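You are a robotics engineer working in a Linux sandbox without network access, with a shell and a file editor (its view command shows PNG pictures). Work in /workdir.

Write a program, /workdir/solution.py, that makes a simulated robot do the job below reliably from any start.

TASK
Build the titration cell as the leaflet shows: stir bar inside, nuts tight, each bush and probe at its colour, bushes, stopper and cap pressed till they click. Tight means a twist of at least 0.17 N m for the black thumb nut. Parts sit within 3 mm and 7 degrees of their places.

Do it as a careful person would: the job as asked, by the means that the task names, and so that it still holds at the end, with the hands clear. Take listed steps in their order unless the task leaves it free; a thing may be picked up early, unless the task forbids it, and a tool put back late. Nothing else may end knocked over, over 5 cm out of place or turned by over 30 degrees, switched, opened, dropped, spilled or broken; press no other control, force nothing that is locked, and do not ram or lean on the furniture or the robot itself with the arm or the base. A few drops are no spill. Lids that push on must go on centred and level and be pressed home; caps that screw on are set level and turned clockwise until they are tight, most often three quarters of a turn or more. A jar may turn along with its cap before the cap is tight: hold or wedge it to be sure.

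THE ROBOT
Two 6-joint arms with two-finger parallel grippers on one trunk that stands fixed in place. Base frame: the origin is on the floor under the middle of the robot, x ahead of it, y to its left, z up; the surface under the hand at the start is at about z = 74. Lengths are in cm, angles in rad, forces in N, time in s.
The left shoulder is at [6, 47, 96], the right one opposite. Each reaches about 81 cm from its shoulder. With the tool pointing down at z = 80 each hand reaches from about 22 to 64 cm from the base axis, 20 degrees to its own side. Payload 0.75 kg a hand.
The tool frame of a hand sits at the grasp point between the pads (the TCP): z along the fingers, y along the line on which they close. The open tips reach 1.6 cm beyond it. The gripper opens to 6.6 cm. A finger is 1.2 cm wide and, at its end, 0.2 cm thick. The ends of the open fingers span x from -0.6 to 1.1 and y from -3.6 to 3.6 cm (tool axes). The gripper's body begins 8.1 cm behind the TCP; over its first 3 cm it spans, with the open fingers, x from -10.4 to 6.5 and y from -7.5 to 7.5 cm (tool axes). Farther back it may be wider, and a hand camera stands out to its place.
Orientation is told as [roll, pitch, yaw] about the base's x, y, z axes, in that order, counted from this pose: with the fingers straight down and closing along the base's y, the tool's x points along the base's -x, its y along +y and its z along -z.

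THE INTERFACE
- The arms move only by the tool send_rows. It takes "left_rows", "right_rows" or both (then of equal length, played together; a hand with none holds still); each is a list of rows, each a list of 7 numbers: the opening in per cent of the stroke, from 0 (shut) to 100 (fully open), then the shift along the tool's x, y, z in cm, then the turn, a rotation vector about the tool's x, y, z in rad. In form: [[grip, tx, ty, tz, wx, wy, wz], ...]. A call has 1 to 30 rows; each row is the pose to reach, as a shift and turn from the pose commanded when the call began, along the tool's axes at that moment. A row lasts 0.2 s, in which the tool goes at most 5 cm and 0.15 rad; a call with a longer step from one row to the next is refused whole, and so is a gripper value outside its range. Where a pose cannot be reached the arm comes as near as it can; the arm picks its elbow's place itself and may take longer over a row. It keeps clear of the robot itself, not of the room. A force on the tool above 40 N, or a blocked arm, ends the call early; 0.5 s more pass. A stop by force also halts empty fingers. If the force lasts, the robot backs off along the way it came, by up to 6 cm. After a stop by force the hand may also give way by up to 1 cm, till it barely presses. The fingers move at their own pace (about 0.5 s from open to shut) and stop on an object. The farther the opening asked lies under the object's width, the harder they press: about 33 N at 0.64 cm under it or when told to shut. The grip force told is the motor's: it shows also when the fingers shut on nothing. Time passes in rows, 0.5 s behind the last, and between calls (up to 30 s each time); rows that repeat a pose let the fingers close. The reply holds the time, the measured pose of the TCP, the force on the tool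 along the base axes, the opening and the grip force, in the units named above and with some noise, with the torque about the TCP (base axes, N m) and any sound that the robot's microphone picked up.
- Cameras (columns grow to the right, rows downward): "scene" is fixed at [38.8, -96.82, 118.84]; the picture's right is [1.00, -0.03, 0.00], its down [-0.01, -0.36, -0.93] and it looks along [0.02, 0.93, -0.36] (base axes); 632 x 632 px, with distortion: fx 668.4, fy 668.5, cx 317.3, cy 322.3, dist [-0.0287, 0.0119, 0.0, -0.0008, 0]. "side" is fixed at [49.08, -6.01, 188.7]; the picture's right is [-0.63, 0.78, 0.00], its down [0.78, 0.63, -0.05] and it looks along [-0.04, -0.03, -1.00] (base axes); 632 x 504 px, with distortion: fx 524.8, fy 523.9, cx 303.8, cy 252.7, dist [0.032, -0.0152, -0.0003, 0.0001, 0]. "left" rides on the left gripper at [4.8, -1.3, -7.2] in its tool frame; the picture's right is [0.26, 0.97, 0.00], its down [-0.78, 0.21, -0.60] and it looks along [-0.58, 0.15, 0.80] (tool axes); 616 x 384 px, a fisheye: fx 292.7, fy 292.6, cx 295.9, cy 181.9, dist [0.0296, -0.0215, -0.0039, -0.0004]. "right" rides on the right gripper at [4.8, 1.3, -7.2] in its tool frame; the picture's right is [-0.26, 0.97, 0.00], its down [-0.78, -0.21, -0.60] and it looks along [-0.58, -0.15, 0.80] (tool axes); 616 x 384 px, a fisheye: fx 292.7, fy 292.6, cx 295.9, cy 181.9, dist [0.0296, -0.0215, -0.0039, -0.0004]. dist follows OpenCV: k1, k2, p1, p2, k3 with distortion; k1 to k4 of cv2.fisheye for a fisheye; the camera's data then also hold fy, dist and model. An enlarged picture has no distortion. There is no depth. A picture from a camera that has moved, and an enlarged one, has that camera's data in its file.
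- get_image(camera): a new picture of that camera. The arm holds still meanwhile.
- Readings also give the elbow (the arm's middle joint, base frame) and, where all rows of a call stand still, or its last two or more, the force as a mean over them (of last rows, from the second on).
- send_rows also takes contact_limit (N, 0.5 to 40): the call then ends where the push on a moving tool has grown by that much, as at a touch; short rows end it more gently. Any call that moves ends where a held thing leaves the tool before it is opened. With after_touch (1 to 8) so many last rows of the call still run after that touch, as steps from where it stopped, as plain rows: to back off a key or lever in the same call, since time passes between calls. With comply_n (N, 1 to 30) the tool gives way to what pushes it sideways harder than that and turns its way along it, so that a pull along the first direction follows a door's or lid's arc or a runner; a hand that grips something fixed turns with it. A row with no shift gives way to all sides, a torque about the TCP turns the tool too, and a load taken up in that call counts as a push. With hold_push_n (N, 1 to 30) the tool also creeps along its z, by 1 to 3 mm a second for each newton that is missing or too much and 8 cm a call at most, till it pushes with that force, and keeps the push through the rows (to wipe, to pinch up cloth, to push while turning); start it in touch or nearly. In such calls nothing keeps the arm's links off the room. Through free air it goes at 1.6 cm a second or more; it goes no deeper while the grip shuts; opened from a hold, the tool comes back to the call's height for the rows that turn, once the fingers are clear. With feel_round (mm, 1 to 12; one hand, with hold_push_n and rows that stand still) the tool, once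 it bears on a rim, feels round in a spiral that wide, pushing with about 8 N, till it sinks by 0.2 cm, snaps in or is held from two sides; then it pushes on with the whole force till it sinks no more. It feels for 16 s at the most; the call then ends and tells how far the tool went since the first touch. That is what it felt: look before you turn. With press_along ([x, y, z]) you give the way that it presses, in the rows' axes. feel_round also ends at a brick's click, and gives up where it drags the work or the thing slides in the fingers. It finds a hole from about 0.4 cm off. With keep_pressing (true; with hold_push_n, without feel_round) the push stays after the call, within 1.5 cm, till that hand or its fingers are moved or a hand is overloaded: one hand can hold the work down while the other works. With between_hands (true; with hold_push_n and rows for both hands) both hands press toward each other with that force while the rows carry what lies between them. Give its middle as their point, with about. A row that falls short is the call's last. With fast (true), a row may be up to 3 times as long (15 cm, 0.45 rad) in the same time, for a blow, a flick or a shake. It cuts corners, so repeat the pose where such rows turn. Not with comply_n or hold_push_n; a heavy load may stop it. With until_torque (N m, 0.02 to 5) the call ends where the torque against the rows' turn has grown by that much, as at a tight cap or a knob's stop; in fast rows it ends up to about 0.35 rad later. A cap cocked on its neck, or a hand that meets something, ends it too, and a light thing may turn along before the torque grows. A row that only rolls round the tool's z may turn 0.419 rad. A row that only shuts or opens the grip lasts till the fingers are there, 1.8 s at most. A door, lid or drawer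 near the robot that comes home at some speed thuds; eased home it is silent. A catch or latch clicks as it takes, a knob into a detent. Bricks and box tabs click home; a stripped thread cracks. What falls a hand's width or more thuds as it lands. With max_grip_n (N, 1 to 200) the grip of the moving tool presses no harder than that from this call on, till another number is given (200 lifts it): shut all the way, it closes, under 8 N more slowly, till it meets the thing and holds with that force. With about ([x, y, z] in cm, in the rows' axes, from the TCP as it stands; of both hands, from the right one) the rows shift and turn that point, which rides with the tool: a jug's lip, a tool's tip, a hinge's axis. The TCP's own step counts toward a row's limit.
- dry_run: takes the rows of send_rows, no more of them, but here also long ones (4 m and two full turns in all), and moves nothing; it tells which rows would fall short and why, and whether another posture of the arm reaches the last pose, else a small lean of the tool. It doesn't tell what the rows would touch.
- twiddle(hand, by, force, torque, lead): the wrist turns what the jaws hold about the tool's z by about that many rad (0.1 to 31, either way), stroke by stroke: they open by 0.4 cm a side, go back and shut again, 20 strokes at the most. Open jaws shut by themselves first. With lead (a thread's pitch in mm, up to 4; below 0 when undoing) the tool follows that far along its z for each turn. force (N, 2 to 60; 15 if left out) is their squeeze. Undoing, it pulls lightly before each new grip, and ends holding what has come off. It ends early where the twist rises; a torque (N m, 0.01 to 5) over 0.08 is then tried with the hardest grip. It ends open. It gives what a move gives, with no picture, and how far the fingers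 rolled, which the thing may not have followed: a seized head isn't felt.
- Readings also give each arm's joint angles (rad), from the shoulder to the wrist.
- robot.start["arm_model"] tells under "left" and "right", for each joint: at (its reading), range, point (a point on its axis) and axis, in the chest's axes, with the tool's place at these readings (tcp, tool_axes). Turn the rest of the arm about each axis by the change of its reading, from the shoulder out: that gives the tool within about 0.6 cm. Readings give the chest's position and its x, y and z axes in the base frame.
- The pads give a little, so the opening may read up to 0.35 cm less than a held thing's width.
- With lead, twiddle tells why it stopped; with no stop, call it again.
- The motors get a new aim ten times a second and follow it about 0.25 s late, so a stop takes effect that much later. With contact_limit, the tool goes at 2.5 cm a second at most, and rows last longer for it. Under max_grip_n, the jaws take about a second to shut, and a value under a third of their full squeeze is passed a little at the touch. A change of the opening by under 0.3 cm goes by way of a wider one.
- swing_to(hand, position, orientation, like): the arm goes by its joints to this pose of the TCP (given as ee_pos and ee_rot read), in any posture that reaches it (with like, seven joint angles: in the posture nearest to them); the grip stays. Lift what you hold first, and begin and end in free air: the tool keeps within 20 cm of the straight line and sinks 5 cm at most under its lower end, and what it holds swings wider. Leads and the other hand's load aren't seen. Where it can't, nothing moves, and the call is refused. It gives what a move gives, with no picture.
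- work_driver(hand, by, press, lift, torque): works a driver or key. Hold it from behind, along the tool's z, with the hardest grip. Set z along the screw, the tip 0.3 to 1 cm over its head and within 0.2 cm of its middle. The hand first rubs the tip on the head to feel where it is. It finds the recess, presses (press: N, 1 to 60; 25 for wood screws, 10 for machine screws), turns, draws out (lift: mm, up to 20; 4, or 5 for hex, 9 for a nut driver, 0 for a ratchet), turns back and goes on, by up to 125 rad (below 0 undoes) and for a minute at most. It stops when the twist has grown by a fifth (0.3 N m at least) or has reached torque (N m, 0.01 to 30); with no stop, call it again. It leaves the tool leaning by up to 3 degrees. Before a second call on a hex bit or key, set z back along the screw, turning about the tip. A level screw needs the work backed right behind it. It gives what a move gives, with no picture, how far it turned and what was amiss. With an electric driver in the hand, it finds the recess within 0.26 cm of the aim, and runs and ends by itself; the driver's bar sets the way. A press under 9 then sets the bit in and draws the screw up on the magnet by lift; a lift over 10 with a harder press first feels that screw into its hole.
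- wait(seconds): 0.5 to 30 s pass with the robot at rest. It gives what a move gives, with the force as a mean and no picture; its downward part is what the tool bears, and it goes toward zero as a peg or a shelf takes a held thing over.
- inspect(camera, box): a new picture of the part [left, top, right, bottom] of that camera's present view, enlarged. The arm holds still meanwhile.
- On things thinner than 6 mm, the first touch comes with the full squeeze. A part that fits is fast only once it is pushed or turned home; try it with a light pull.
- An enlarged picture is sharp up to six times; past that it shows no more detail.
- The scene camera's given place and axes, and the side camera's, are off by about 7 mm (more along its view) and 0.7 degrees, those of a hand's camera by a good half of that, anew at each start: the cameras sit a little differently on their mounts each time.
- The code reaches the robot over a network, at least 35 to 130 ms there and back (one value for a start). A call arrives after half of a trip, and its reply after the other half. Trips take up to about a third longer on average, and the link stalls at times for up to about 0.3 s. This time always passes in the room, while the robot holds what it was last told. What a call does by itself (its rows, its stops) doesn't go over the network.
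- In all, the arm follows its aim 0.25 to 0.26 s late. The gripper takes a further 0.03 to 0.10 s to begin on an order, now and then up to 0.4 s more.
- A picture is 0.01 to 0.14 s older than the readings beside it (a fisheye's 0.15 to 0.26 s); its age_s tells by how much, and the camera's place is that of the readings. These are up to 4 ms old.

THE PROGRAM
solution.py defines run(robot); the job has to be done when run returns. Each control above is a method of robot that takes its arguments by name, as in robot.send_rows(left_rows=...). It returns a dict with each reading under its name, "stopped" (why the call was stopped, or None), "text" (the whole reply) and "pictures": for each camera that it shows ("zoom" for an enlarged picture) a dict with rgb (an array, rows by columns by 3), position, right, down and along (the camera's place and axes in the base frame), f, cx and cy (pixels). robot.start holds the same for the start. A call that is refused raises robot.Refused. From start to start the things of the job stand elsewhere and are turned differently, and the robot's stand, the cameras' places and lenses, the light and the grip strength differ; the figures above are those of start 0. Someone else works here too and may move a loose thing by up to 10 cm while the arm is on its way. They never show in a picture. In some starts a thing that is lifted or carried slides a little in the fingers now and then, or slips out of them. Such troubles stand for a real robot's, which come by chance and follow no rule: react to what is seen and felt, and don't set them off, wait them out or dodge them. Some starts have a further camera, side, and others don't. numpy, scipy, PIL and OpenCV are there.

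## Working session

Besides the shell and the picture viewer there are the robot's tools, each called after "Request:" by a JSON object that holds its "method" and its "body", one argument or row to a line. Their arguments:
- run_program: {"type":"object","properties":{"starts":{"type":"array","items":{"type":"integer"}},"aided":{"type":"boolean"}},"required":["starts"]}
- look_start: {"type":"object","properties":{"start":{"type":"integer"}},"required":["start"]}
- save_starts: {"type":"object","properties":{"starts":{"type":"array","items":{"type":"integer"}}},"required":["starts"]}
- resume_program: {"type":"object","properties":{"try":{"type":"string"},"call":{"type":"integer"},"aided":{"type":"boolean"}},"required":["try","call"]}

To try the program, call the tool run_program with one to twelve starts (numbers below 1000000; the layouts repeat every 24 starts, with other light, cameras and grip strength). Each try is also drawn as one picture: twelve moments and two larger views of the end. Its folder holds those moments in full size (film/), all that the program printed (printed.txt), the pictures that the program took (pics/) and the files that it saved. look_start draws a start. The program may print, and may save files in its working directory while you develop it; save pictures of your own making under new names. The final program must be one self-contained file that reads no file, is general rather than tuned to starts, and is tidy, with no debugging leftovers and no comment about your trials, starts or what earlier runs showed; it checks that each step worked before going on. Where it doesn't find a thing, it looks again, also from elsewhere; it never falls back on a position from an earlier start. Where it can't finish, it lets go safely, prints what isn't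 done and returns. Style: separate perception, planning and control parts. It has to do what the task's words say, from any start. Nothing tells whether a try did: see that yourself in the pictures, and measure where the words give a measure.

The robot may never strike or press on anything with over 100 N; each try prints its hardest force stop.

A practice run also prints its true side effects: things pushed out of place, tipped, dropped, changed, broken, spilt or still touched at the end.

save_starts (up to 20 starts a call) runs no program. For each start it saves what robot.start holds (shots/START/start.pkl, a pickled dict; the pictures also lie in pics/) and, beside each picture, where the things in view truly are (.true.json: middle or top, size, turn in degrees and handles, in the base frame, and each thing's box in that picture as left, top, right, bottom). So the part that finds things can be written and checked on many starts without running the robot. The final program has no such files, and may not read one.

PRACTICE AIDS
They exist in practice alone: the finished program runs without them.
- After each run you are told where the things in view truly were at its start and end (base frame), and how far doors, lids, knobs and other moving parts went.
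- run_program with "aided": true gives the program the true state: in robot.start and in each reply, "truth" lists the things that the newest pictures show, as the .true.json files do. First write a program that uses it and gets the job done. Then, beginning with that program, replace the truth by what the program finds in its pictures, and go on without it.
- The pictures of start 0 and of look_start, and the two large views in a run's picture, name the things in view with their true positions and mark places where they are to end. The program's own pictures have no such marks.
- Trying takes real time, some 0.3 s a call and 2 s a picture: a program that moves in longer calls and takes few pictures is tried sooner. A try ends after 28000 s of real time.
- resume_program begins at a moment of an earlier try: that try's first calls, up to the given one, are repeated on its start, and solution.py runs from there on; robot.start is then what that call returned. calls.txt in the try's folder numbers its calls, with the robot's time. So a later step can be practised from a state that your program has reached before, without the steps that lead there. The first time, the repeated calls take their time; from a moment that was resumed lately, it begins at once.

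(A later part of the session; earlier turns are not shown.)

```bash
cd /workdir && cat src/f_planning.py; cat hook.py mk.py x/full.py lg.py
```

```text
# ======================================================================================
# Planning: where to look from, how to hold a part and which way to carry it
# ======================================================================================

# Heights over the table at which the hand may travel, each with the gap that it must keep there.
TRAVEL_LEVELS = [*((level, 2.5) for level in (4, 7, 10, 13, 15.5, 18, 20.5, 24)), (28, 1.0)]
HOVER = 3.5                 # how far over a part on the table the hand waits
PICK_PLAY, RELEASE_PLAY = 1.8, 0.8      # how much wider than a part the fingers open
LEG_COST = 4.0
STROKE_STEP = 0.12         # rad between the tool poses that turn a nut
SPINS = rot_z(np.arange(24) * np.pi / 12)


def gap_between(moving, fixed, most):
    return min(most, *(a.gap_to(b, most) for a in moving for b in fixed))


def clearance(moving, fixed, most):
    """The least gap between two lists of bodies, or of the first above the table."""
    return min(gap_between(moving, fixed, most), *(body.bottom - TABLE for body in moving))


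def excess(value, limit):
    return np.maximum(value - limit, 0.0)


def pinch(lean, heading, at, floor):
    """The tool pose with the pads over a point and the fingertips just at a floor."""
    R = leaning(lean, heading)
    lowest = (at_height(FINGER_TIP, FINGERTIP[2]) @ R[2]).min()
    return Pose([*(at - R @ PAD)[:2], floor - lowest], R)


@lru_cache(maxsize=None)
def grasps(kind):
    """Tool poses in a part's frame; spinning them about its axis gives all the ways to hold it."""
    leans, (low, high) = np.radians([0, 10, 20, 28, 35, 42, 48, 54, 62, 70]), kind.band
    floors = [] if kind is BAR else np.arange(low, max(high - 1.2, low + 0.1), 0.7)
    found = [pinch(lean, 0.0, ORIGIN, floor) for lean in leans for floor in floors]
    if "lying" in kind.rests:
        rest = kind.rests["lying"]
        found += [rest.inverse() @ pinch(lean, heading, rest(kind.mark), 0.15)
                  for lean in leans[:7] for heading in (0.0, np.pi)]
    if "overturned" in kind.rests:
        floor = kind.length - high + 0.3
        found += [kind.rests["overturned"].inverse() @ pinch(lean, 0.0, ORIGIN, floor)
                  for lean in leans[2:8]]
    return found


def strain(q):
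    """How ill postures suit fine work: near a limit, stretched, or with the wrist in line."""
    bend = q[..., 2] - ELBOW_STRAIGHT
    cost = ((excess(0.75, bend) / 0.35) ** 2 + 3.0 * excess(0.35, np.abs(q[..., 4]))
            + 0.2 * q[..., 3] ** 2 + 0.1 * q[..., 5] ** 2)
    feasible = (bend > 0.3) & ((q > JOINT_LOW + 0.12) & (q < JOINT_HIGH - 0.12)).all(-1)
    return np.where(feasible, cost, np.inf)


class Place:
    """A pose of a part, with the cost of each way to hold it there: by arm, grasp and spin.

    The part comes or goes straight up by rise. Costs grow as ways are checked for room.
    """

    def __init__(self, planner, part, pose, rise, play, extra=0.0):
        self.planner, self.part, self.pose, self.rise, self.play = planner, part, pose, rise, play
        ways = grasps(part.kind)
        self.R = pose.R @ SPINS @ np.array([way.R for way in ways])[:, None]
        self.p = pose(np.einsum("sij,gj->gsi", SPINS, [way.p for way in ways]))
        self.cost = np.full((len(planner.arms), *self.p.shape[:2]), np.inf)
        self.checked, self.is_last = set(), False
        level = (np.abs(self.R[..., 2, 1]) < 0.1) & (self.R[..., 2, 2] < -0.25)
        p, R = self.p[level], self.R[level]
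        hand = planner.hand_cost(p, R) + extra
        for cost, arm in zip(self.cost, planner.arms):
            low = arm.linkage.solve(p, R)
            high = arm.linkage.solve(p + UP * rise, R, low)
            flips = np.where(low[:, 4] * high[:, 4] > 0, (low[:, 3] - high[:, 3]) ** 2, np.inf)
            cost[level] = hand + flips + (strain(low) + strain(high)) / 2

    def tool(self, way):
        return Pose(self.p[way[1:]], self.R[way[1:]])

    def check(self, way):
        """Adds what the things nearby cost a way; True if that had been done before."""
        if way in self.checked:
            return True
        self.checked.add(way)
        arm, part = self.planner.arms[way[0]], self.part
        fixed = self.planner.obstacles(arm, part, idle=True)
        for height in (0.0, 0.35, self.rise / 2, self.rise):
            tool = self.tool(way).raised(height)
            fingers, *rest = arm.linkage.bodies(arm.linkage.solve(tool.p, tool.R),
                                                part.kind.width + self.play, arm.side)
            near, far = clearance([fingers], fixed, 0.5), clearance(rest, [*fixed, part.at(self.pose)], 2.5)
            if near < 0.05 or far < 0.6:
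                self.cost[way] = np.inf
                return False
            if height == 0.35:
                self.cost[way] += 4.0 * (0.5 - near) + 0.6 * (2.5 - far) - 0.2
        return False


class Leg:
    """The cheapest way to carry a part from one place to another in one hold."""

    def __init__(self, start, end):
        self.start, self.end = start, end
        sides = start.part.kind.sides or len(SPINS)
        a, b = (place.cost.reshape(*place.cost.shape[:2], sides, -1) for place in (start, end))
        total = a.min(2) + b.min(2)
        arm, grasp, turn = map(int, np.unravel_index(total.argmin(), total.shape))
        self.ways = [(arm, grasp, int(side[arm, grasp, :, turn].argmin()) * total.shape[2] + turn)
                     for side in (a, b)]
        self.cost, self.arm = total[arm, grasp, turn] + LEG_COST, start.planner.arms[arm]

    def check(self):
        return self.start.check(self.ways[0]) and self.end.check(self.ways[1])

    @property
    def pick(self):
        return self.start.tool(self.ways[0])

    @property
    def hold(self):
        """The part's pose in the tool's frame."""
        return self.pick.inverse() @ self.start.pose

    @property
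    def goal(self):
        """The part's pose at the end."""
        return self.end.tool(self.ways[1]) @ self.hold


def ranked(routes):
    """The legs of the open ones among some routes, each a list of places, the cheapest first."""
    heap = [(0.0, k) for k in range(len(routes))]
    while heap:
        known, k = heapq.heappop(heap)
        legs = [Leg(a, b) for a, b in zip(routes[k], routes[k][1:])]
        cost = sum(leg.cost for leg in legs)
        if cost < np.inf:
            if cost <= known + 1e-9 and all(leg.check() for leg in legs):
                yield legs
            else:
                heapq.heappush(heap, (cost, k))


def cheapest(routes):
    return next(ranked(routes), [])


class Planner:
    """Chooses postures and ways for the arms from what is known of the world."""

    def __init__(self, arms, world):
        self.arms, self.world = arms, world

    def viewing(self, arm, target, distance, slant, lean, swerve=0.0):
        """Joint angles from which the camera sees a target, slanting from straight down."""
        heading = bearing(target - arm.linkage.shoulder) + swerve
        R = leaning(lean, heading)
        eye = target - distance * leaning(slant, heading)[:, 2]
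        tool = arm.linkage.within_reach(Pose(eye - R @ arm.mount.p, R))
        return arm.linkage.solve(tool.p, tool.R)

    def watching(self, arm):
        """The posture in which an idle arm looks on."""
        return self.viewing(arm, self.world.cell.pose.p + UP * 12.0, 35.0, 1.15, 0.95)

    def aside(self, arm):
        """A posture on the arm's own side, out of the other one's way."""
        return self.viewing(arm, np.array([36.0, 0.8 * arm.linkage.shoulder[1], TABLE]), 38.0, 0.35, 0.1)

    def overview(self, arm):
        """A posture from which the middle of the table shows."""
        return self.viewing(arm, np.array([50.0, 0.0, TABLE]), 48.0, 0.7, 0.6)

    def tour(self, arm):
        """Postures from which to see the cell from all round, and the arm's half of the table."""
        cell, side = self.world.cell.pose.p, np.sign(arm.linkage.shoulder[1])
        near = [(34, 0.8, 0.5, 0.0), (27, 0.55, 0.25, 0.55), (27, 0.95, 0.7, 0.55),
                (24, 0.95, 0.7, 0.0), (27, 0.95, 0.7, -0.55), (27, 0.55, 0.25, -0.55)]
        far = [(6, 27), (-12, 31), (-12, 12)]
        return ([self.viewing(arm, cell + UP * 6.0, distance, slant, lean, swerve * side)
                 for distance, slant, lean, swerve in near]
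                + [self.viewing(arm, cell + [x, y * side, 0], 33.0, 0.35, 0.1) for x, y in far])

    def round_trip(self, arm, place):
        """Postures from which to see what lies around a place on the table."""
        return [self.viewing(arm, place, distance, slant, slant - 0.3, swerve)
                for distance, slant, swerve in ((30, 0.3, 0.0), (29, 0.6, 0.6), (29, 0.6, -0.6))]

    def haunts(self, part):
        """The places on the table round which to look for a part, the likeliest first."""
        places = list(self.world.cell.pose.p + at_height(
            [[-12, 22], [3, 22], [-15, -3], [-12, -27], [5, -27]], 0.0))
        if part.last_seen is None:
            return places
        places.sort(key=lambda place: flat_distance(place, part.last_seen))
        return [np.array([*part.last_seen[:2], TABLE]), *places]

    def in_order(self, parts):
        """The parts of a step, with the seats farthest from the rack's arm first."""
        shoulder = self.arms[1].linkage.shoulder
        return sorted(parts, key=lambda part: -flat_distance(part.home.p, shoulder))

    def obstacles(self, arm, load=None, idle=False):
        """What an arm must keep clear of; with idle, the other arm is taken to be looking on."""
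        other = arm.other
        bodies = other.linkage.bodies(self.watching(other), STROKE, other.side) if idle else other.bodies()
        return [body for body in (*self.world.bodies, *bodies, BENCH) if body is not load]

    def hand_cost(self, p, R):
        """What tool poses cost for their lean, for lying low and for nearing the leaflet."""
        corners = p[:, None] + np.einsum("nij,cj->nci", R, PALM.hull.corners)
        height = corners[..., 2] - TABLE
        limit = np.maximum(self.world.cell.pose.p[0] + 12.0, p[:, :1] + 1.0)
        behind = (corners[..., 0] - 0.3 * height - limit).max(1)
        cost = (1.5 * (np.arccos(np.minimum(-R[:, 2, 2], 1.0)) - 0.5) ** 2 + 0.3 * excess(3.0, height.min(1))
                + excess(behind, 0.0))
        return np.where((height.min(1) > 0.6) & (behind < 3.0), cost, np.inf)

    def goals(self, part):
        """The places that count as a part's own: for the bar, any low over the vessel's floor."""
        if part.kind is not BAR:
            return [Place(self, part, part.home, part.kind.entry + 1.2, RELEASE_PLAY)]
        goals = []
        for arm, ahead, slope, fall in itertools.product(self.arms, (0.8, 1.5, 2.2), (0.0, 0.35, 0.7),
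                                                         np.arange(0.3, 4.5, 0.6)):
            heading = rot_z(bearing(part.home.p - arm.linkage.shoulder))
            pose = Pose(part.home.p, heading) @ Pose([ahead, 0, 0], rot_y(np.pi / 2 + slope)) @ Pose(-BAR.mark)
            pose = pose.raised(part.home.p[2] + fall - part.at(pose).bottom)
            goals.append(Place(self, part, pose, POST_TOP - VESSEL_FLOOR, RELEASE_PLAY,
                               fall + slope + 0.3 * ahead))
        return goals

    def relays(self, part, rests):
        """Free places on the table where a part may be set down and taken anew, by spot."""
        kind, ground = part.kind, self.world.ground
        others = np.vstack([body.pose(body.shape.skin[::4]) for body in self.world.bodies
                            if body is not part]) * [1, 1, 0] + UP * (TABLE + 0.5)
        room, spots = (1.5 if kind is LID else 3.5), []
        for at in [part.pose.p[:2], *(ground.middle[:2] + grid(span(20, 5), span(45, 5)))]:
            near = others[np.linalg.norm(others[:, :2] - at, axis=1) < kind.shape.hull.radius * 2 + room]
            poses = [Pose([*at, TABLE], rot_z(yaw + part.pose.yaw)) @ kind.rests[rest] for rest in rests
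                     for yaw in np.arange(12 if kind.sides == 1 or rest == "lying" else 1) * np.pi / 6]
            spots.append([Place(self, part, pose, HOVER, PICK_PLAY) for pose in poses
                          if ground.distance(pose(kind.shape.hull.corners)).max() < 1.0
                          and kind.shape.hull.distance(pose.inverse()(near)).min(initial=room) >= room])
        return spots

    def route(self, part):
        """The legs by which a part gets to its own place."""
        kind = part.kind
        racked = "racked" in kind.rests and part.pose.tilt < 0.5
        start = Place(self, part, part.pose, kind.entry + 0.8 if racked else HOVER, PICK_PLAY)
        for tool in part.tried:
            start.cost[:, (start.R * tool.R).sum((-1, -2)) > 2.85] += 2.0
        goals = self.goals(part)
        for goal in goals:
            goal.is_last = True
        routes = [[start, goal] for goal in goals]
        legs = cheapest(routes)
        if racked or legs and legs[0].cost < 2 * LEG_COST + 2.0:
            return legs
        goals = [legs[0].end for legs in itertools.islice(ranked([[goal] * 2 for goal in goals]), 12)]
        upright = kind.stands and part.pose.tilt < 2.0
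        spots = self.relays(part, ["upright" if upright else "lying"])
        legs = cheapest(routes + [[start, relay, goal] for spot in spots for relay in spot for goal in goals])
        if legs:
            return legs
        spots = self.relays(part, [rest for rest in kind.rests if rest in ("upright", "lying")])
        return cheapest([[start, first, second, goal] for spot in spots for goal in goals[:1]
                         for first, second in itertools.permutations(spot, 2)])

    def stroke(self, nut):
        """The arm that can turn a nut farthest in one go, and its tool poses for that, clockwise."""
        strokes = []
        for arm, lean in itertools.product(self.arms, np.radians(np.arange(5, 56, 5))):
            at, tools = nut.home.p, []
            ahead = bearing(at - arm.linkage.shoulder)
            for sense in (-1, 1):
                tools.reverse()
                q = arm.linkage.solve(at, leaning(lean, ahead))
                for turn in np.arange(sense > 0, 14) * STROKE_STEP * -sense:
                    tool = pinch(lean, ahead - turn, at, at[2] + NUT.band[0])
                    before, q = q, arm.linkage.solve(tool.p + UP * 0.6, tool.R, q)
                    if (strain(q) + self.hand_cost(tool.p[None], tool.R[None])[0] > 2.0
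                            or abs(q[4]) < 0.25 or turn and np.abs(q - before).max() > 0.3):
                        break
                    tools.append(tool)
            strokes.append((len(tools) * np.cos(lean), arm, tools[::-1]))
        return max(strokes, key=lambda stroke: stroke[0])[1:]

    def swings(self, arm, goal):
        """Pairs of postures over the arm's own and over a goal, with a clear swing between."""
        def moving(q):
            bodies = arm.linkage.bodies(q, max(arm.width, arm.opening), arm.side)
            return bodies + ([arm.load.at(bodies[0].pose @ arm.hold)] if arm.load else [])

        def lifted(q, level):
            height = max(0.0, TABLE + level - min(body.bottom for body in moving(q)))
            tool = arm.linkage.within_reach(arm.linkage.tool(q).raised(height))
            return arm.linkage.solve(tool.p, tool.R, q) if height else q

        def passes_other(a, b, gap):
            return all(gap_between(moving(q), other, 1.0) > gap for q in arm.linkage.straight_way(a, b))

        fixed, other = self.obstacles(arm, arm.load), arm.other.bodies()
        least = gap_between(moving(arm.q), other, 0.6) - 0.1
        for level, gap in TRAVEL_LEVELS:
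            a, b = lifted(arm.q, level), lifted(goal, level)
            way = np.linspace(a, b, int(np.abs(b - a) @ [25, 25, 15, 5, 5, 3]) + 3)
            if (all(clearance(moving(q), fixed, gap) >= gap for q in way)
                    and passes_other(arm.q, a, least) and passes_other(b, goal, 0.5)):
                yield a, b
# ---- development hook ----
import pickle as _pk, io as _io, time as _time, traceback as _tb, base64 as _b64, zlib as _zl, os as _os
np.set_printoptions(precision=2,suppress=True,linewidth=200)
import builtins as _bi
_LOGF=[None]
def print(*a,loud=False,**k):
    if _LOGF[0] is None: _LOGF[0]=open('dev.txt','a') if _os.environ.get('NOLOG') is None and 'RESUME' in globals() else False
    if _LOGF[0]: _bi.print(*a,file=_LOGF[0],flush=True)
    if loud or not _LOGF[0] or str(a[0]).startswith(('TROUBLE','Giving','Not done','Traceback','REFUSED','The ')): _bi.print(*a,**k)
class Proxy:
    def __init__(s,robot,n=0):
        s.robot,s.n,s.start,s.Refused,s.log,s.truth,s.job=robot,n,robot.start,robot.Refused,[],{},None
        s.keep(robot.start)
    def keep(s,r):
        t=r.get('truth') or []
        if isinstance(t,dict): t=t.get('things',t)
        if t: s.last_truth=t
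    def __getattr__(s,name):
        f=getattr(s.robot,name)
        def call(**kw):
            t0=_time.time()
            try: r=f(**kw)
            except s.Refused as e:
                print('REFUSED',name,str(e)[:200]);s.log.append(dict(n=s.n,name=name,refused=str(e)));raise
            s.n+=1;s.keep(r)
            fr=_tb.extract_stack()[-6:-1]
            s.log.append(dict(n=s.n,name=name,kw=kw,r={k:v for k,v in r.items() if k!='pictures'},dt=_time.time()-t0,where=[x.name for x in fr],
                 before={a.side:(a.aim,a.reading,a.offsets,a.bias.p,a.bias.R) for a in s.job.arms} if s.job else None))
            if r.get('stopped'): print('  STOP',s.n,name,str(r['stopped'])[:90])
            if r.get('heard'): print('  HEARD',s.n,r['heard'],name,[x.name for x in fr][-4:])
            if 'short' in r['text']: print('  TEXT',s.n,[l[:200] for l in r['text'].split('\n') if 'short' in l])
            return r
        return call
def _named():
    d={}
    for k,v in globals().items():
        if isinstance(v,(type,Kind,Shape)) and getattr(v,'__module__',None) in (Pose.__module__,): d[k]=v
        if k in('BUSHES','PROBES'): d.update({f'{k}.{c}':x for c,x in v.items()})
    d.update({k+'.shape':v.shape for k,v in list(d.items()) if isinstance(v,Kind)})
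    d['BENCH']=BENCH
    d.update({f'F.{w/10}':finger_shape(round(w/10,1)) for w in range(0,68)})
    return d
def dumps(obj):
    ids={id(v):k for k,v in _named().items()}
    class P(_pk.Pickler):
        def persistent_id(s,o):
            if isinstance(o,Proxy): return 'ROBOT'
            if isinstance(o,dict) and 'pictures' in o and not KEEP_RGB[0]: return 'NONE'
            return ids.get(id(o))
    b=_io.BytesIO();P(b,4).dump(obj);return b.getvalue()
def loads(b,robot=None):
    d=_named();d['ROBOT']=robot;d['NONE']=None
    class U(_pk.Unpickler):
        def persistent_load(s,k): return d[k]
    return U(_io.BytesIO(b)).load()
def _view_state(v):
    d={k:x for k,x in v.__dict__.items() if k not in('masks','blurs')};d['blurs']={}
    if not KEEP_RGB[0]: d['rgb']=None
    return d
KEEP_RGB=[True];View.__getstate__=_view_state
def save(name,obj,rgb=True):
    KEEP_RGB[0]=rgb;open(name,'wb').write(_zl.compress(dumps(obj),1));KEEP_RGB[0]=True
def load(name,robot=None): return loads(_zl.decompress(open(name,'rb').read()),robot)
def snap(job,tag=''):
    save(f'state_{job.robot.n:04d}.bin',job,rgb=False);print(f'[{job.robot.n}] t={_time.time()-T0:.0f} cpu={_time.process_time():.0f}',tag)
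T0=_time.time()
def run(robot):
    if RESUME:
        px=Proxy(robot,RESUME[1]);job=load(globals().get('STATE') or f'/workdir/runs/{RESUME[0]}/state_{RESUME[1]:04d}.bin',px)
    else:
        px=Proxy(robot);job=Job(px)
    px.job=job
    job.robot=px
    if not hasattr(job,'link'): job.link=Link(px)
    job.link.robot=px;job.link.arms=job.arms
    for o in (job.sight,*job.arms): o.link=job.link
    try: main(job)
    except Exception: print(_tb.format_exc()[-1500:],loud=True)
    finally: _pk.dump(px.log,open('log.pkl','wb'));print('end',px.n,'t=%.0f'%(_time.time()-T0),_time.strftime('%H:%M:%S',_time.gmtime(T0)),loud=True)
VERBOSE=set(); SHOTS=[0]
def debug(tag,*a):
    if tag in('spot','gauge','check'):
        name,share,views,bodies,covers=a;SHOTS[0]+=1;ims=[]
        print(f'  {tag}#{SHOTS[0]}',name,np.round(share,2))
        if PICS:
            for v in views:
                im=np.ascontiguousarray(v.rgb).copy()
                for b in bodies:
                    e=Edges(v,b,covers)
                    for p,w in zip(e.pixels,e.hits() if len(e) else []): cv2.circle(im,(int(round(p[0]*16)),int(round(p[1]*16))),12,(0,255,0) if w else (255,0,255),-1,cv2.LINE_AA,4)
                ims.append(np.pad(im[::-1,::-1],((0,616-im.shape[0]),(0,0),(0,0))))
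            cv2.imwrite(f'dbg_{SHOTS[0]:03d}.jpg',np.hstack(ims)[:,:,::-1],[1,92])
    elif tag=='say': print(*a)
    elif tag=='gauging':
        if SAVE_GAUGE: save(f'gauge_{SHOTS[0]+1:03d}.bin',(a[0].link.robot.n,*a),rgb=False)
    elif tag=='snap': snap(*a)
    elif tag=='st': st(*a)
    elif tag=='twist':
        job,arm,nut,idle,first=a;t=[x for x in getattr(job.robot,'last_truth',[]) if 'nut' in x['name'] and abs(x['centre'][1]-nut.home.p[1])<2 and x['centre'][2]>80]
        if first: GLOBAL['tw']=[]
        else:
            GLOBAL['tw'].append('%d@%s'%(100*(arm.torque[2]-GLOBAL['idle']),int(t[0]['yaw']) if t else ''))
            if _tb.extract_stack()[-2].line.endswith('False)'): print('  tw',' '.join(GLOBAL['tw']),t[0]['centre'][2] if t else '')
        GLOBAL['idle']=idle
    elif tag=='explored': a[0].views=a[1];save('explore.bin',a[0]);a[0].views=None
    elif tag=='found':
        print('  found',a[1].name,a[1].pose and (a[1].middle,round(a[1].pose.tilt,2)));a[0].views=a[2];save(f'find_{a[0].robot.n:04d}.bin',a[0]);a[0].views=None
    elif tag=='enter' and tag in VERBOSE: st(*a,'  enter')
    elif tag in VERBOSE: print('  ',tag,*[np.array2string(np.array(x)*(1e3 if tag=='settle' and k==2 else 1),precision=3 if k<2 else 0,suppress_small=True) for k,x in enumerate(a)])
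PICS=True;SAVE_GAUGE=True
GLOBAL={}
def st(job,arm,tag=''): print(tag,'h %.2f'%arm.height,(arm.tool@arm.hold).twist_to(arm.load.home_for(arm.tool@arm.hold))[[0,1,3,4,5]]*[1,1,57,57,57],'F',np.array(job.robot.log[-1]['r'][arm.side+'_ft_force']),'T',arm.torque,'w',arm.width)
def upgrade(job):
    job.views=None;job.sight.calibration=None
    for a,b in zip(job.arms,job.arms[::-1]):
        a.other=b
        for k,v in dict(trim=np.zeros((2,6)),load=None,hold=None).items(): a.__dict__.setdefault(k,v)
    for p in job.world.parts: p.__dict__.setdefault('last_seen',None)
    return {p.name:p for p in job.world.parts}
import sys,glob
src='\n\n'.join(open(f).read() for f in sorted(glob.glob('/workdir/src/*.py')))
if len(sys.argv)>1:
    src+='\n\n'+open('/workdir/hook.py').read()+'\n'+open(sys.argv[1]).read()+'\nRESUME=%r\n'%((sys.argv[2],int(sys.argv[3])) if len(sys.argv)>2 else None,)
compile(src,'solution.py','exec');open('/workdir/solution.py','w').write(src)
VERBOSE={'grip','enter'}
def main(job):
    job.run()
import sys,re
"""compact view of a dev log: python3 lg.py RUN [from-part]"""
for run in sys.argv[1:]:
    out=[];print('##',run)
    for l in open(f'/workdir/runs/{run}/dev.txt'):
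        l=l.strip().replace('np.float64','')
        if l.startswith(('enter','grip','settle')): continue
        m=re.match(r'(spot|gauge)#(\d+) .*?(\[[\d. ]*\]|[\d.]+)$',l)
        if m:
            v=min(map(float,m[3].strip('[]').split()));out.append(f'{m[1][0]}{m[2]}:{v:.2f}' if v<0.7 else '');continue
        m=re.match(r'HEARD (\d+) (.*?) (send_rows|swing_to|wait|inspect|get_image) \[.(\w+)',l)
        if m: out.append(f'{m[2]}@{m[1]}' if m[2]!='snap' else 'S');continue
        m=re.match(r'leg (.*?) \[(.*)\]',l)
        if m: out.append('| '+''.join(x[0] for x in m[1].split())+' '+'+'.join(a[0].upper()+b for a,b in re.findall(r"\('(\w+)', (\d+)",m[2])));continue
        m=re.match(r'at \[(.*)\] (\w+) (\S+)',l)
        if m:
            v=list(map(float,m[1].split()));out.append('' if m[2]=='True' and m[3]=='0' and abs(v[2])<0.1 else f'at z{v[2]:.2f} {m[2][0]}{m[3]}');continue
        m=re.match(r'\[(\d+)\] t=(\d+)',l)
        if m: out.append(f'[{m[1]}]');continue
        out.append(re.sub(r'\s+',' ',l)[:330])
    print(" ".join(x for x in out if x).replace("REFUSED swing_to it found no way there; nothing moved","R!").replace("TROUBLE","!!").replace("(the readings are from after the stop); the commanded pose is now the measured one","").replace("the force on the tool passed its limit at","F"))
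```

```bash
cd /workdir && cat src/e_perception.py
```

```text
# ======================================================================================
# Perception: calibrating the arms, finding the things and gauging what is held
# ======================================================================================

GAUGED, SEEN, SURE = 0.5, 0.55, 0.8     # shares of a thing's edges that must show
CELL_SEEN = 0.35
LIKELY = 0.67                           # such a share, together with the merit of the colour
MAP_PITCH = 0.4
SHIFTS, TILTS = np.eye(6)[:3], np.eye(6)[2:5]
SLIDES = np.eye(6)[[0, 2, 4]]           # how a part can move between the pads, in tool axes


class World:
    """The things on the table; a pose of None means that a thing has not been found."""

    def __init__(self):
        self.cell = Body("cell", CELL)
        self.steps = parts_list(self.cell)
        self.parts = [part for step in self.steps for part in step]
        self.fixtures = []
        self.ground = None      # a solid over that part of the table which is known to be there

    @property
    def bodies(self):
        return [body for body in (self.cell, *self.parts, *self.fixtures) if body.pose is not None]

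    @property
    def shelves(self):
        """The level faces over the table on which a part may come to lie: middle and half size."""
        cell = self.cell.pose
        return [(cell(UP * VESSEL_FLOOR), (VESSEL_RADIUS,) * 2), (cell(UP * PLATE_TOP), (6.5, 9.5)),
                *((part.pose(UP * LID_TOP), (9.0, 9.0)) for part in self.parts if part.kind is LID and part.pose),
                *((body.pose.p * [1, 1, 0] + UP * body.top, (body.shape.hull.radius,) * 2) for body in self.fixtures)]


class Calibration:
    """Learns how the joints and hand cameras truly sit, from pictures of the fingers and cell."""

    OFFSET_SPREAD = np.array([0.015, 0.015, 0.015, 0.04, 0.04, 0.04])
    JOINT_NOISE = np.array([0.002, 0.002, 0.003, 0.006, 0.006, 0.006])
    MOUNT_SPREAD = spread(0.45, 0.006)
    CELL_FREEDOM = [0, 1, 5]

    def __init__(self, arms, cell):
        self.arms, self.cell = arms, cell
        self.samples = {}
        self.mounts = {arm: (arm.mount, np.diag(self.MOUNT_SPREAD) ** 2) for arm in arms}

    def fit_mount(self, arm, views):
        """Fits the open fingers to the median of the pictures, in which the background fades."""
        view = views[0].at(arm.told_mount)
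        view.rgb = np.percentile([v.rgb for v in views], 60, axis=0).astype(np.uint8)
        view.blurs, view.rig, view.others = {}, [], []
        fingers = Body("fingers", finger_shape(STROKE), Pose())
        camera = Unknown(view, self.MOUNT_SPREAD)
        shifts = grid(*[span(1.2, 0.12)] * 3, [0], [0], [0])
        view.pose = view.pose.nudged(-best_move([view], [fingers], [], shifts, ORIGIN, 0.12)[0])
        fit([view], [fingers], [], [camera], 0.2)
        if support([view], [fingers], []) > SEEN:
            arm.mount = view.pose
            self.mounts[arm] = view.pose, 4 * camera.covariance

    def add(self, view, angle):
        """Locates a camera, which may be turned by an angle, by the cell in its picture."""
        located = placed(view).at(view.pose)
        if not in_sight(located, [self.cell], [], 120):
            return
        aim_camera(located, [self.cell], [], angle)
        camera = Unknown(located, spread(2.0, 0.06))
        for reach in (1.0, 0.4):
            fit([located], [self.cell], [], [camera], reach)
        if support([located], [self.cell], [], 100) > SEEN:
            self.samples[view] = self.cell.pose.inverse() @ located.pose, 4 * camera.covariance
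            self.solve()

    def solve(self):
        count = 12 * len(self.arms) + len(self.CELL_FREEDOM)
        for _ in range(4):
            blocks = [self.sample_rows(view, count) for view in self.samples]
            blocks += [self.prior_rows(arm, count) for arm in self.arms]
            blocks.append((0.1 * np.eye(count)[-3:], np.zeros(3)))
            step = np.linalg.lstsq(*(np.concatenate(column) for column in zip(*blocks)), rcond=None)[0]
            for arm, change in zip(self.arms, step[:-3].reshape(-1, 12)):
                arm.offsets, arm.mount = arm.offsets + change[:6], arm.mount.nudged(change[6:])
            self.cell.pose = self.cell.pose.nudged(np.eye(6)[:, self.CELL_FREEDOM] @ step[-3:])

    def sample_rows(self, view, count):
        arm, (relative, covariance) = view.arm, self.samples[view]
        q = view.reading + arm.offsets
        expected, measured = arm.camera_at(view.reading), self.cell.pose @ relative
        jacobian = arm.linkage.jacobian(q, expected.p)
        rows, first = np.zeros((6, count)), 12 * self.arms.index(arm)
        rows[:, first:first + 12] = np.c_[jacobian, np.kron(np.eye(2), arm.linkage.tool(q).R)]
        rows[:, -3:] = -lever(measured.p - self.cell.pose.p)[:, self.CELL_FREEDOM]
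        root = whitener(covariance + (jacobian * self.JOINT_NOISE ** 2) @ jacobian.T)
        miss = root @ expected.twist_to(measured)
        root = root / np.sqrt(1 + miss @ miss / 25)
        return root @ rows, root @ expected.twist_to(measured)

    def prior_rows(self, arm, count):
        mount, covariance = self.mounts[arm]
        root = np.diag(np.r_[1 / self.OFFSET_SPREAD, np.zeros(6)])
        root[6:, 6:] = whitener(covariance)
        rows = np.eye(count)[12 * self.arms.index(arm):][:12]
        return root @ rows, root @ np.r_[-arm.offsets, arm.mount.twist_to(mount)]

    def learn(self, arm, views):
        self.fit_mount(arm, views)
        for view in views * 2:
            if view not in self.samples:
                self.add(view, 0.04 if self.count(arm) > 1 else 0.13)

    def count(self, arm):
        return sum(view.arm is arm for view in self.samples)


def placed(view):
    """Puts a hand camera's view, and the fingers in it, where the calibration now has them."""
    view.pose = view.arm.camera_at(view.reading)
    view.rig = [fingers.at(view.arm.mount.inverse()) for fingers in view.rig]
    return view


def whitener(covariance):
    return np.linalg.inv(np.linalg.cholesky(covariance))


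class ColourMap:
    """A level sheet at a height over a face: at each point, the share of the views that see a colour."""

    def __init__(self, views, covers, middle, half, height):
        self.axes, self.floor = [middle[k] + span(half[k], MAP_PITCH) for k in (0, 1)], middle[2]
        size = [len(axis) for axis in self.axes]
        points = at_height(grid(*self.axes), self.floor + height)
        seen, votes = np.zeros(len(points)), {}
        for view in views:
            weight = np.minimum(view.scale(points), 12.0) ** 2 * view.shows(points, covers)
            columns, rows = view.project(points[weight > 0]).round().astype(int).T
            seen += weight
            for colour, mask in view.masks.items():
                votes.setdefault(colour, np.zeros(len(points)))[weight > 0] += \
                    weight[weight > 0] * mask[rows, columns]
        self.shares = {colour: (vote / (seen + 15.0)).reshape(size) for colour, vote in votes.items()}

    def patches(self, colour, footprint, yaws, most):
        """Where, and how turned, patches of a colour with this outline lie: (merit, place, yaw)."""
        half = int(np.abs(footprint).max() * 1.42 / MAP_PITCH) + 4
        cells = grid(*[np.arange(-half, half + 1) * MAP_PITCH] * 2)
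        planes = ConvexHull(footprint).equations
        merits = []
        for yaw in yaws:
            outside = (cells @ rot_z(yaw)[:2, :2] @ planes[:, :2].T + planes[:, 2]).max(1)
            inner, ring = outside < 0.05, np.abs(outside - 1.0) < 0.6
            kernel = (inner / inner.sum() - ring / ring.sum()).reshape(2 * half + 1, -1)
            merits.append(cv2.filter2D(self.shares[colour], -1, kernel))
        merit, turn = np.max(merits, 0), np.argmax(merits, 0)
        peaks = np.argwhere((merit >= cv2.dilate(merit, np.ones((9, 9)))) & (merit > 0.08))
        found = [(merit[i, j], np.array([self.axes[0][i], self.axes[1][j], self.floor]), yaws[turn[i, j]])
                 for i, j in peaks]
        return sorted(found, key=lambda patch: -patch[0])[:most]


class Sight:
    """Takes pictures and keeps the world up to date with them."""

    def __init__(self, link, arms, world):
        self.link, self.arms, self.world = link, arms, world
        self.calibration = Calibration(arms, world.cell)
        self.lenses = {arm: View(link.start["pictures"][arm.side]) for arm in arms}

    def take_scene(self):
        return View(self.link("get_image", camera="scene")["pictures"]["scene"])

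    def take(self, arm):
        return self.hand_view(arm, self.link("get_image", camera=arm.side)["pictures"][arm.side])

    def zoom(self, arm, point, radius):
        """An enlarged picture of what lies within a radius of a point."""
        lens = self.lenses[arm].at(arm.camera)
        half = np.clip(radius * lens.scale(point), 32, lens.size[1] / 2 - 1)
        middle = np.clip(lens.project(point), half, lens.size - 1 - half)
        box = [int(round(edge)) for edge in (*(middle - half), *(middle + half))]
        return self.hand_view(arm, self.link("inspect", camera=arm.side, box=box)["pictures"]["zoom"])

    def hand_view(self, arm, picture):
        view = View(picture)
        view.arm, view.reading, view.pose = arm, arm.reading, arm.camera
        view.rig = [arm.bodies()[0].at(arm.mount.inverse())]
        view.others = arm.other.bodies()
        return view

    def find_cell(self, view, tilt):
        """Locates the cell in a view that may be off by tilt; False if it does not show."""
        def guess(seen, pose, half):
            shifts = grid(span(half, 0.5), span(half, 0.5), [0], [0], [0], span(0.3, 0.15))
            twist, score = best_move([seen], [cell.at(pose)], [], shifts, pose.p, 0.5)
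            return score, pose.nudged(twist)

        def refine(pose, farther):
            line = cell.at(pose).middle - view.pose.p
            shift = unit(line * [1, 1, 0]) * farther
            seen = view.at(view.pose.turned(rot_between(line, line + shift), view.pose.p))
            body = cell.at(guess(seen, pose.shifted(shift), 1.5)[1])
            unknowns = [Unknown(body, spread((9.0, 9.0, 1e-3), (1e-4, 1e-4, 0.2))),
                        Unknown(seen, spread(0.7, tilt), prior=view.pose)]
            for reach in (1.0, 0.4):
                fit([seen], [body], [], unknowns, reach)
            return support([seen], [body], [], 150), body.pose

        cell = self.world.cell
        guesses = [guess(view, Pose([x, y, TABLE]), 4.0)
                   for x, y in grid(np.arange(34, 75, 8), np.arange(-28, 29, 8))]
        guesses.sort(key=lambda scored: -scored[0])
        share, pose = max((refine(pose, farther) for _, pose in guesses[:5] for farther in (-5, 0, 5)),
                          key=lambda scored: scored[0])
        debug("say", "cell", round(share, 2), pose.p)
        cell.pose = pose if share > CELL_SEEN else None
        return share > CELL_SEEN

    def match(self, body, guesses, views, turn, covers):
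        """Fits a body on the table from the best of some poses; gives its support and pose."""
        middle = body.at(guesses[0])
        top = middle.middle * [1, 1, 0] + UP * (middle.top - 0.5)
        covers = [cover for cover in covers if cover.name != body.name]
        views = sorted(views, key=lambda view: -view.scale(top))
        views = list(itertools.islice((v for v in views if v.shows(top[None], covers)[0]), 4))
        if not views:
            return 0.0, guesses[0]
        twists = grid(span(1.2, 0.2), span(1.2, 0.2), [0], [0], [0], {-turn, 0.0, turn})
        trials = []
        for guess in guesses:
            twist, score = best_move(views, [body.at(guess)], covers, twists, top, 0.2)
            trials.append((score, guess.turned(rot_exp(twist[3:]), top).shifted(twist[:3])))
        body = body.at(max(trials, key=lambda trial: trial[0])[1])
        views = [view.at(view.pose) for view in views]
        unknowns = [Unknown(body, spread((1.0, 1.0, 1e-3), (1e-4, 1e-4, 2 * turn + 1e-4)))]
        fit(views, [body], covers, unknowns + [Unknown(v, spread(0.1, 1e-4)) for v in views], 0.3)
        return support(views, [body], covers, 30), body.pose

    def candidates(self, part, rest, sheet):
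        """What may be a part in one of its ways to rest: (merit, poses, slack in yaw, covers)."""
        kind = part.kind
        resting = kind.rests[rest].shifted(-kind.rests[rest](kind.mark) * [1, 1, 0])
        height = {"racked": RACK_TOP + 0.7, "upright": 1.0}.get(rest, 0.6)
        corners = resting(kind.shape.hull.corners)[:, :2]
        if kind is LID:
            yaws, headings, slack = np.arange(36) * np.pi / 18, [0.0, np.pi], 0.08
        elif kind is BAR:
            yaws, headings, slack = np.arange(12) * np.pi / 12, [0.0], 0.2
        else:
            corners, yaws = circle(kind.width / 2, 12), [0.0]
            headings, slack = [0.0], 0.35 * (kind.sides > 0)
            if rest == "lying":
                headings, slack = np.arange(8) * np.pi / 4, 0.26
        return [(merit, [Pose(at, rot_z(yaw + heading)) @ resting for heading in headings], slack,
                 [Body("socket", SOCKET, Pose(at))] if rest == "racked" else [])
                for merit, at, yaw in sheet(height).patches(kind.colour, corners, yaws, 5)]

    def matches(self, part, rests, views, sheet):
        """Where a part may be, resting in one of some ways: (support, merit of its colour, pose)."""
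        world, found = self.world, []
        for rest in rests:
            for merit, guesses, slack, covers in self.candidates(part, rest, sheet):
                mark = guesses[0](part.kind.mark)
                free = part.may_be_at(mark) and all(body.gaps(mark[None], 1.0)[0] > 0.0 for body in world.bodies)
                if free and all(share < SURE or merit > 0.7 * best for share, best, _ in found):
                    share, pose = self.match(part, guesses, views, slack, world.bodies + covers)
                    if share + 0.3 * merit > LIKELY:
                        found.append((share, merit, pose))
        return found

    def sheets(self, views, middle, half):
        """Gives, for a height, the colour map over a level face."""
        return lru_cache(lambda height: ColourMap(views, self.world.bodies, middle, half, height))

    def search(self, parts, views, middle, half):
        """Looks for parts as they were laid out on the table, within half of a middle."""
        sheet = self.sheets(views, middle, half)
        for part in parts:
            found = self.matches(part, list(part.kind.rests)[:1], views, sheet)
            if found:
                part.pose = max(found, key=lambda match: match[0] + 0.3 * match[1])[2]

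    def retrieve(self, part, views, place):
        """Looks for a lost part in its seat, on the table round a place and on what stands there."""
        def likelihood(match):
            share, merit, pose = match
            return share + 0.3 * merit - (0.0 if last is None else 0.015 * flat_distance(pose.p, last))

        last, seated = part.last_seen, part.kind is not BAR and part.host.pose and part.home.raised(part.kind.thread)
        if seated and last is not None:
            share, pose = self.match(part, [seated], views, 0.0, self.world.bodies)
            if share > SURE and flat_distance(pose.p, seated.p) < 0.6:
                part.pose = seated
                return
        found = self.matches(part, part.kind.rests, views, self.sheets(views, place, (16.0, 16.0)))
        rests = [rest for rest in part.kind.rests if rest != "racked"]
        for middle, half in self.world.shelves:
            if flat_distance(middle, place) < 16.0:
                found += self.matches(part, rests, views, self.sheets(views, middle, half))
        debug("say", "  matches", [(round(s, 2), round(m, 2), p(part.kind.mark).round(1)) for s, m, p in found])
        if found:
            part.pose = max(found, key=likelihood)[2]

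    def survey(self, views):
        """Finds the parts not yet found, and what else stands among them."""
        world = self.world
        middle, half = world.cell.pose.p + [-5.0, -3.0, 0.0], (21.0, 42.0)
        missing = [part for part in world.parts if part.pose is None]
        probes = [part for part in world.parts if "racked" in part.kind.rests]
        self.search([part for part in missing if part in probes], views, middle, half)
        racked = [probe.pose.p[:2] for probe in probes if probe.pose is not None]
        world.fixtures = [rack_around(racked)] if racked else []
        missing.sort(key=lambda part: -part.kind.shape.hull.radius)
        self.search([part for part in missing if part not in probes], views, middle, half)
        block = Body("block", BLOCK)
        sheet = ColourMap(views, world.bodies, middle, half, 2.2)
        for _, at, yaw in sheet.patches("white", rectangle(2.0, 2.0), np.arange(6) * np.pi / 12, 3):
            share, block.pose = self.match(block, [Pose(at, rot_z(yaw))], views, 0.12, world.bodies)
            if share > SEEN:
                world.fixtures.append(block)
                break
        corners = np.vstack([body.pose(body.shape.hull.corners) for body in world.bodies])
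        world.ground = slab(outline(corners[:, :2]), 0.0, 2 * TABLE)

    def spot(self, arm, part):
        """Locates a loose part from close by; False if it is no longer where it was."""
        view = self.zoom(arm, part.middle, part.shape.hull.radius + 2.0)
        covers = [body for body in self.world.bodies if body is not part]
        turn = 0.1 if part.kind.sides or part.pose.tilt > 0.5 else 0.0
        share, pose = self.match(part, [part.pose], [view], turn, covers)
        if share > SEEN:
            body, tilt = part.at(pose), 0.015 if "racked" in part.kind.rests else 1e-4
            fit([view], [body], covers, [Unknown(body, spread((0.5, 0.5, 0.02), (tilt, tilt, turn + 1e-4)))], 0.1)
            part.pose = body.pose
        debug("spot", part.name, share, [view], [part], covers)
        return share > SEEN

    def landmarks(self, part):
        """The things by which the cameras are located when a part is brought to its seat."""
        cell = self.world.cell
        fitted = [other for other in self.world.parts if other.fitted and other.kind is not BAR]
        return [body for body in [cell] * (part.host is cell) + fitted if body is not part]

    def locate(self, view, landmarks, covers, slack):
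        """Moves a view's pose to where the landmarks match; gives it as an unknown."""
        camera = Unknown(view, spread(0.2, 0.008))
        if not in_sight(view, landmarks, covers):
            return camera
        for size in (slack * (0.35 + 0.025 * np.linalg.norm(landmarks[0].middle - view.pose.p)), 0.2):
            shifts = grid(span(size, size / 9), span(size, size / 9), span(0.4, 0.4)) @ view.pose.R.T
            twist, _ = best_move([view], landmarks, covers, np.c_[shifts, 0 * shifts], ORIGIN, size / 9)
            view.pose = view.pose.nudged(-twist)
        fit([view], landmarks, covers, [camera], 0.15)
        return camera

    def look_at_seat(self, arm, part, pose):
        """Enlarged pictures of a part at a pose over its seat, from its own arm and the other."""
        corners = np.vstack([pose(part.shape.hull.corners), part.home(part.shape.hull.corners[:1])])
        middle = (corners.min(0) + corners.max(0)) / 2
        radius = max(4.5, np.linalg.norm(corners - middle, axis=1).max() + 1.5)
        return [self.zoom(eye, middle, radius) for eye in (arm, arm.other)]

    def gauge(self, arm, part, slack=1.0):
        """Measures where a part, held or not, and an arm are to the part's seat.

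        slack widens the search. Returns False if the part or the seat fails to show.
        """
        held = arm.load is part
        body = part.at(arm.tool @ arm.hold if held else part.pose)
        own, _ = views = self.look_at_seat(arm, part, body.pose)
        debug("gauging", self, arm, part, views, slack)
        landmarks = self.landmarks(part)
        covers = [other for other in self.world.bodies if other is not part] + [body]
        cameras = [self.locate(view, landmarks, covers, slack) for view in views]
        if slack > 1.0 and in_sight(own, landmarks, covers) and support(views[1:], landmarks, covers) < GAUGED:
            views, cameras = views[:1], cameras[:1]
        if held:
            tool = own.pose @ arm.mount.inverse()
            body.pose = tool @ arm.hold
            for _ in range(2):
                sweep(views, body, covers, SLIDES @ np.kron(np.eye(2), tool.R.T), 0.9 * slack, tool(PAD))
            unknown = Unknown(body, spread(9.0, 1.0))
            ties = [(cameras[0], unknown, own.pose.inverse() @ body.pose, spread(0.3, 0.06))]
        else:
            sweep(views, body, covers, SHIFTS, 0.9 * slack, body.middle)
            unknown, ties = Unknown(body, spread(0.5, 0.05)), []
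        for ways, size in ((SHIFTS, 0.25), (TILTS, 0.5), (SHIFTS, 0.15)):
            sweep(views, body, covers, ways, size, body.pose(part.kind.mark))
        for reach in (0.3, 0.08):
            fit(views, [body, *landmarks], covers, [*cameras, unknown], reach, ties)
        shares = [support(views, [body], covers), support(views, landmarks, covers),
                  *(support([v], landmarks, covers) for v in views if in_sight(v, landmarks, covers))]
        debug("gauge", part.name, shares, views, [body, *landmarks], covers)
        if min(shares) < GAUGED:
            return slack == 1.0 and self.gauge(arm, part, 2.0)
        arm.bias, part.pose = own.pose @ arm.camera_at(own.reading).inverse(), body.pose
        if held:
            arm.hold = arm.tool.inverse() @ body.pose
        return True


def rack_around(places):
    middle, size, degrees = cv2.minAreaRect(np.array(places, np.float32))
    shape = Shape(solids=[slab(rectangle(size[0] / 2 + 2.0, size[1] / 2 + 2.0), 0.0, RACK_TOP)])
    return Body("rack", shape, Pose([*middle, TABLE], rot_z(np.radians(degrees))))
```

```bash
cd /workdir && cat x/latchexp.py; ls runs | tail -20; for r in runs/029_*; do echo $r; grep -v '^  enter' $r/dev.txt | tail -60 | cut -c1-200 | head -45; break; done
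```

```text
VERBOSE=set()
def tt(job,*names):
    t=job.robot.last_truth
    return ' '.join('%.1f/%d'%(x['centre'][2],x['tilt']) for n in names for x in t if x['name']==n)
def cycles(job,part,names,count):
    leg=job.leg;arm=leg.arm;rng=np.random.default_rng(int(job.world.cell.pose.p[0]*100))
    def P(f,o,q=None):
        arm.press(seated if q is None else q,f,o);r=job.robot.log[-1]['r'];return '(%g,%g)%s[%s F%.0f]'%(f,o,str(r.get('heard') or '').upper(),tt(job,*names),r[arm.side+'_ft_force'][2])
    for k in range(count):
        job.reach(arm,(part.pose@leg.hold.inverse()).raised(STANDOFF))
        if k%4==0: job.gauge(arm,part);part.pose=part.home_for(part.pose)
        arm.open_to(part.kind.width+RELEASE_PLAY);job.grasp(arm,part,leg.hold)
        seated=arm.line_to(arm.over_seat(0),9.0)[-1];out=[]
        for j in range(3):
            base=job.link.latches;f=rng.choice([0.5,3,6]);s=rng.choice([-1,1])
            for o in (2,4,6):
                out.append(P(f,s*o))
                if job.link.latches<base: break
            if job.link.latches<base:
                for fo in[(3,0),(6,0),(10,0),(14,0),(10,-3),(10,3)]:
                    out.append(P(*fo))
                    if job.link.latches>=base: break
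                else:
                    out.append('STUCK');up=arm.line_to(arm.over_seat(0.3),9.0)[-1]
                    out+=[P(0,4),P(0,4,up),P(0,0,up)]
                    for fo in[(3,0),(6,0),(10,0),(14,0)]: out.append(P(*fo))
            print('  ',' '.join(out));out=[]
        base=job.link.latches;arm.load=None;arm.open_to(part.kind.width+RELEASE_PLAY);arm.glide(arm.tool.raised(STANDOFF));print('   released',job.link.latches-base,tt(job,*names),job.link.latches)
def main(job):
    global PRESSING
    job.persist(job.explore);w=job.world;P={p.name:p for p in w.parts}
    job.install(P['stir bar']);job.install(P['lid']);nuts=job.planner.in_order(w.steps[2])
    for n in nuts: job.install(n)
    job.clamp(*nuts)
    for n in('orange bush','red bush','red probe'): job.install(P[n])
    job.persist(cycles,job,P['red probe'],['red port bush','red dosing tip'],6)
    job.install(P['orange probe'])
    PRESSING=[(0.5, 0), (3, 0), (6, 0),(10,0),(14,0), (10, -3), (10, 3)]
    job.install(P['cap'])
    job.persist(cycles,job,P['cap'],['orange port bush','orange drying tube cap'],6)
026_start14
026_start15
026_start6
026_start7
027_start1
027_start10
027_start12
027_start13
027_start14
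027_start15
027_start6
027_start7
028_start13
028_start15
028_start6
028_start7
029_start1
029_start11
029_start12
029_start8
runs/029_start1
leg cap [('right', 42, np.float64(3.9))]
  spot#33 cap 0.92
  gauge#34 cap [1.   0.85 0.84 0.87]
  HEARD 873 snap send_rows ['push_home', 'press', 'send', '__call__']
  gauge#35 cap [0.94 0.85 0.86 0.84]
  at [ 0.01  0.    0.02 -0.    0.02] True 0
[878] t=1187 cpu=79 cap
  gauge#36 cap [0.96 0.86 0.85 0.87]
  HEARD 889 pop send_rows ['P', 'press', 'send', '__call__']
  HEARD 890 snap send_rows ['P', 'press', 'send', '__call__']
   (3,-2)POP[85.1/0 90.2/0 F8] (3,0)SNAP[85.1/0 90.2/1 F11]
  HEARD 892 pop send_rows ['P', 'press', 'send', '__call__']
  HEARD 893 snap send_rows ['P', 'press', 'send', '__call__']
   (3,2)[85.1/0 90.3/1 F7] (3,4)POP[85.1/0 90.2/0 F5] (3,0)SNAP[85.1/0 90.3/0 F7]
  HEARD 896 pop send_rows ['P', 'press', 'send', '__call__']
  HEARD 897 snap send_rows ['P', 'press', 'send', '__call__']
   (0.5,2)[85.1/0 90.3/0 F0] (0.5,4)[85.1/0 90.3/1 F0] (0.5,6)POP[85.4/3 91.0/3 F-7] (3,0)SNAP[85.1/0 90.3/1 F10]
   released 0 85.1/0 90.3/0 2
  HEARD 906 pop send_rows ['P', 'press', 'send', '__call__']
   (3,-2)POP[85.1/0 90.3/1 F7] (3,0)[85.1/0 90.2/1 F7] (6,0)[85.1/0 90.2/1 F10] (10,0)[85.1/0 90.2/1 F16] (14,0)[85.1/1 90.2/2 F21] (10,-3)[85.1/1 90.2/3 F19] (10,3)[85.1/0 90.2/2 F18] STUCK (0,4)[85.
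   (3,-2)[85.1/0 90.3/3 F6] (3,-4)[85.1/0 90.3/3 F8] (3,-6)[85.1/1 90.3/3 F9]
  HEARD 924 snap send_rows ['P', 'press', 'send', '__call__']
  HEARD 925 pop send_rows ['P', 'press', 'send', '__call__']
   (6,-2)[85.1/1 90.2/2 F10] (6,-4)SNAP[85.1/2 90.2/3 F10] (6,-6)POP[85.1/2 90.2/4 F16]
   released 0 85.2/0 90.4/0 1
   (0.5,2)[85.2/0 90.6/0 F0] (0.5,4)[85.2/1 90.6/1 F-1] (0.5,6)[85.7/4 91.1/4 F-8]
   (3,2)[85.1/0 90.2/1 F6] (3,4)[85.1/0 90.2/1 F6] (3,6)[85.1/0 90.3/1 F6]
  HEARD 940 snap send_rows ['P', 'press', 'send', '__call__']
  HEARD 942 pop send_rows ['P', 'press', 'send', '__call__']
   (3,2)SNAP[85.1/0 90.3/0 F6] (3,4)[85.1/0 90.3/0 F3] (3,6)POP[85.1/0 90.3/0 F10]
  HEARD 943 snap send_rows ['cycles', 'open_to', 'send', '__call__']
   released 1 85.1/0 90.3/0 2
  HEARD 949 pop send_rows ['P', 'press', 'send', '__call__']
  HEARD 950 snap send_rows ['P', 'press', 'send', '__call__']
   (3,-2)POP[85.1/0 90.2/1 F9] (3,0)SNAP[85.1/0 90.3/1 F11]
  HEARD 951 pop send_rows ['P', 'press', 'send', '__call__']
   (6,-2)POP[85.1/1 90.2/1 F11] (3,0)[85.1/0 90.2/2 F10] (6,0)[85.1/1 90.2/2 F9] (10,0)[85.1/1 90.2/2 F16] (14,0)[85.1/1 90.2/2 F23] (10,-3)[85.1/2 90.2/3 F15] (10,3)[85.1/0 90.2/2 F16] STUCK (0,4)[85
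  HEARD 965 snap send_rows ['P', 'press', 'send', '__call__']
   (3,2)SNAP[85.1/0 90.3/2 F9] (3,4)[85.1/0 90.3/1 F8] (3,6)[85.1/0 90.3/0 F4]
   released 0 85.1/0 90.3/0 2
  gauge#37 cap [0.94 0.81 0.86 0.76]
  HEARD 980 pop send_rows ['P', 'press', 'send', '__call__']
  HEARD 983 snap send_rows ['P', 'press', 'send', '__call__']
   (3,2)[85.1/0 90.3/1 F9] (3,4)POP[85.1/1 90.3/2 F7] (3,0)[85.1/0 90.2/1 F7] (6,0)[85.1/1 90.2/1 F8] (10,0)SNAP[85.1/1 90.2/2 F16]
  HEARD 984 pop send_rows ['P', 'press', 'send', '__call__']
```

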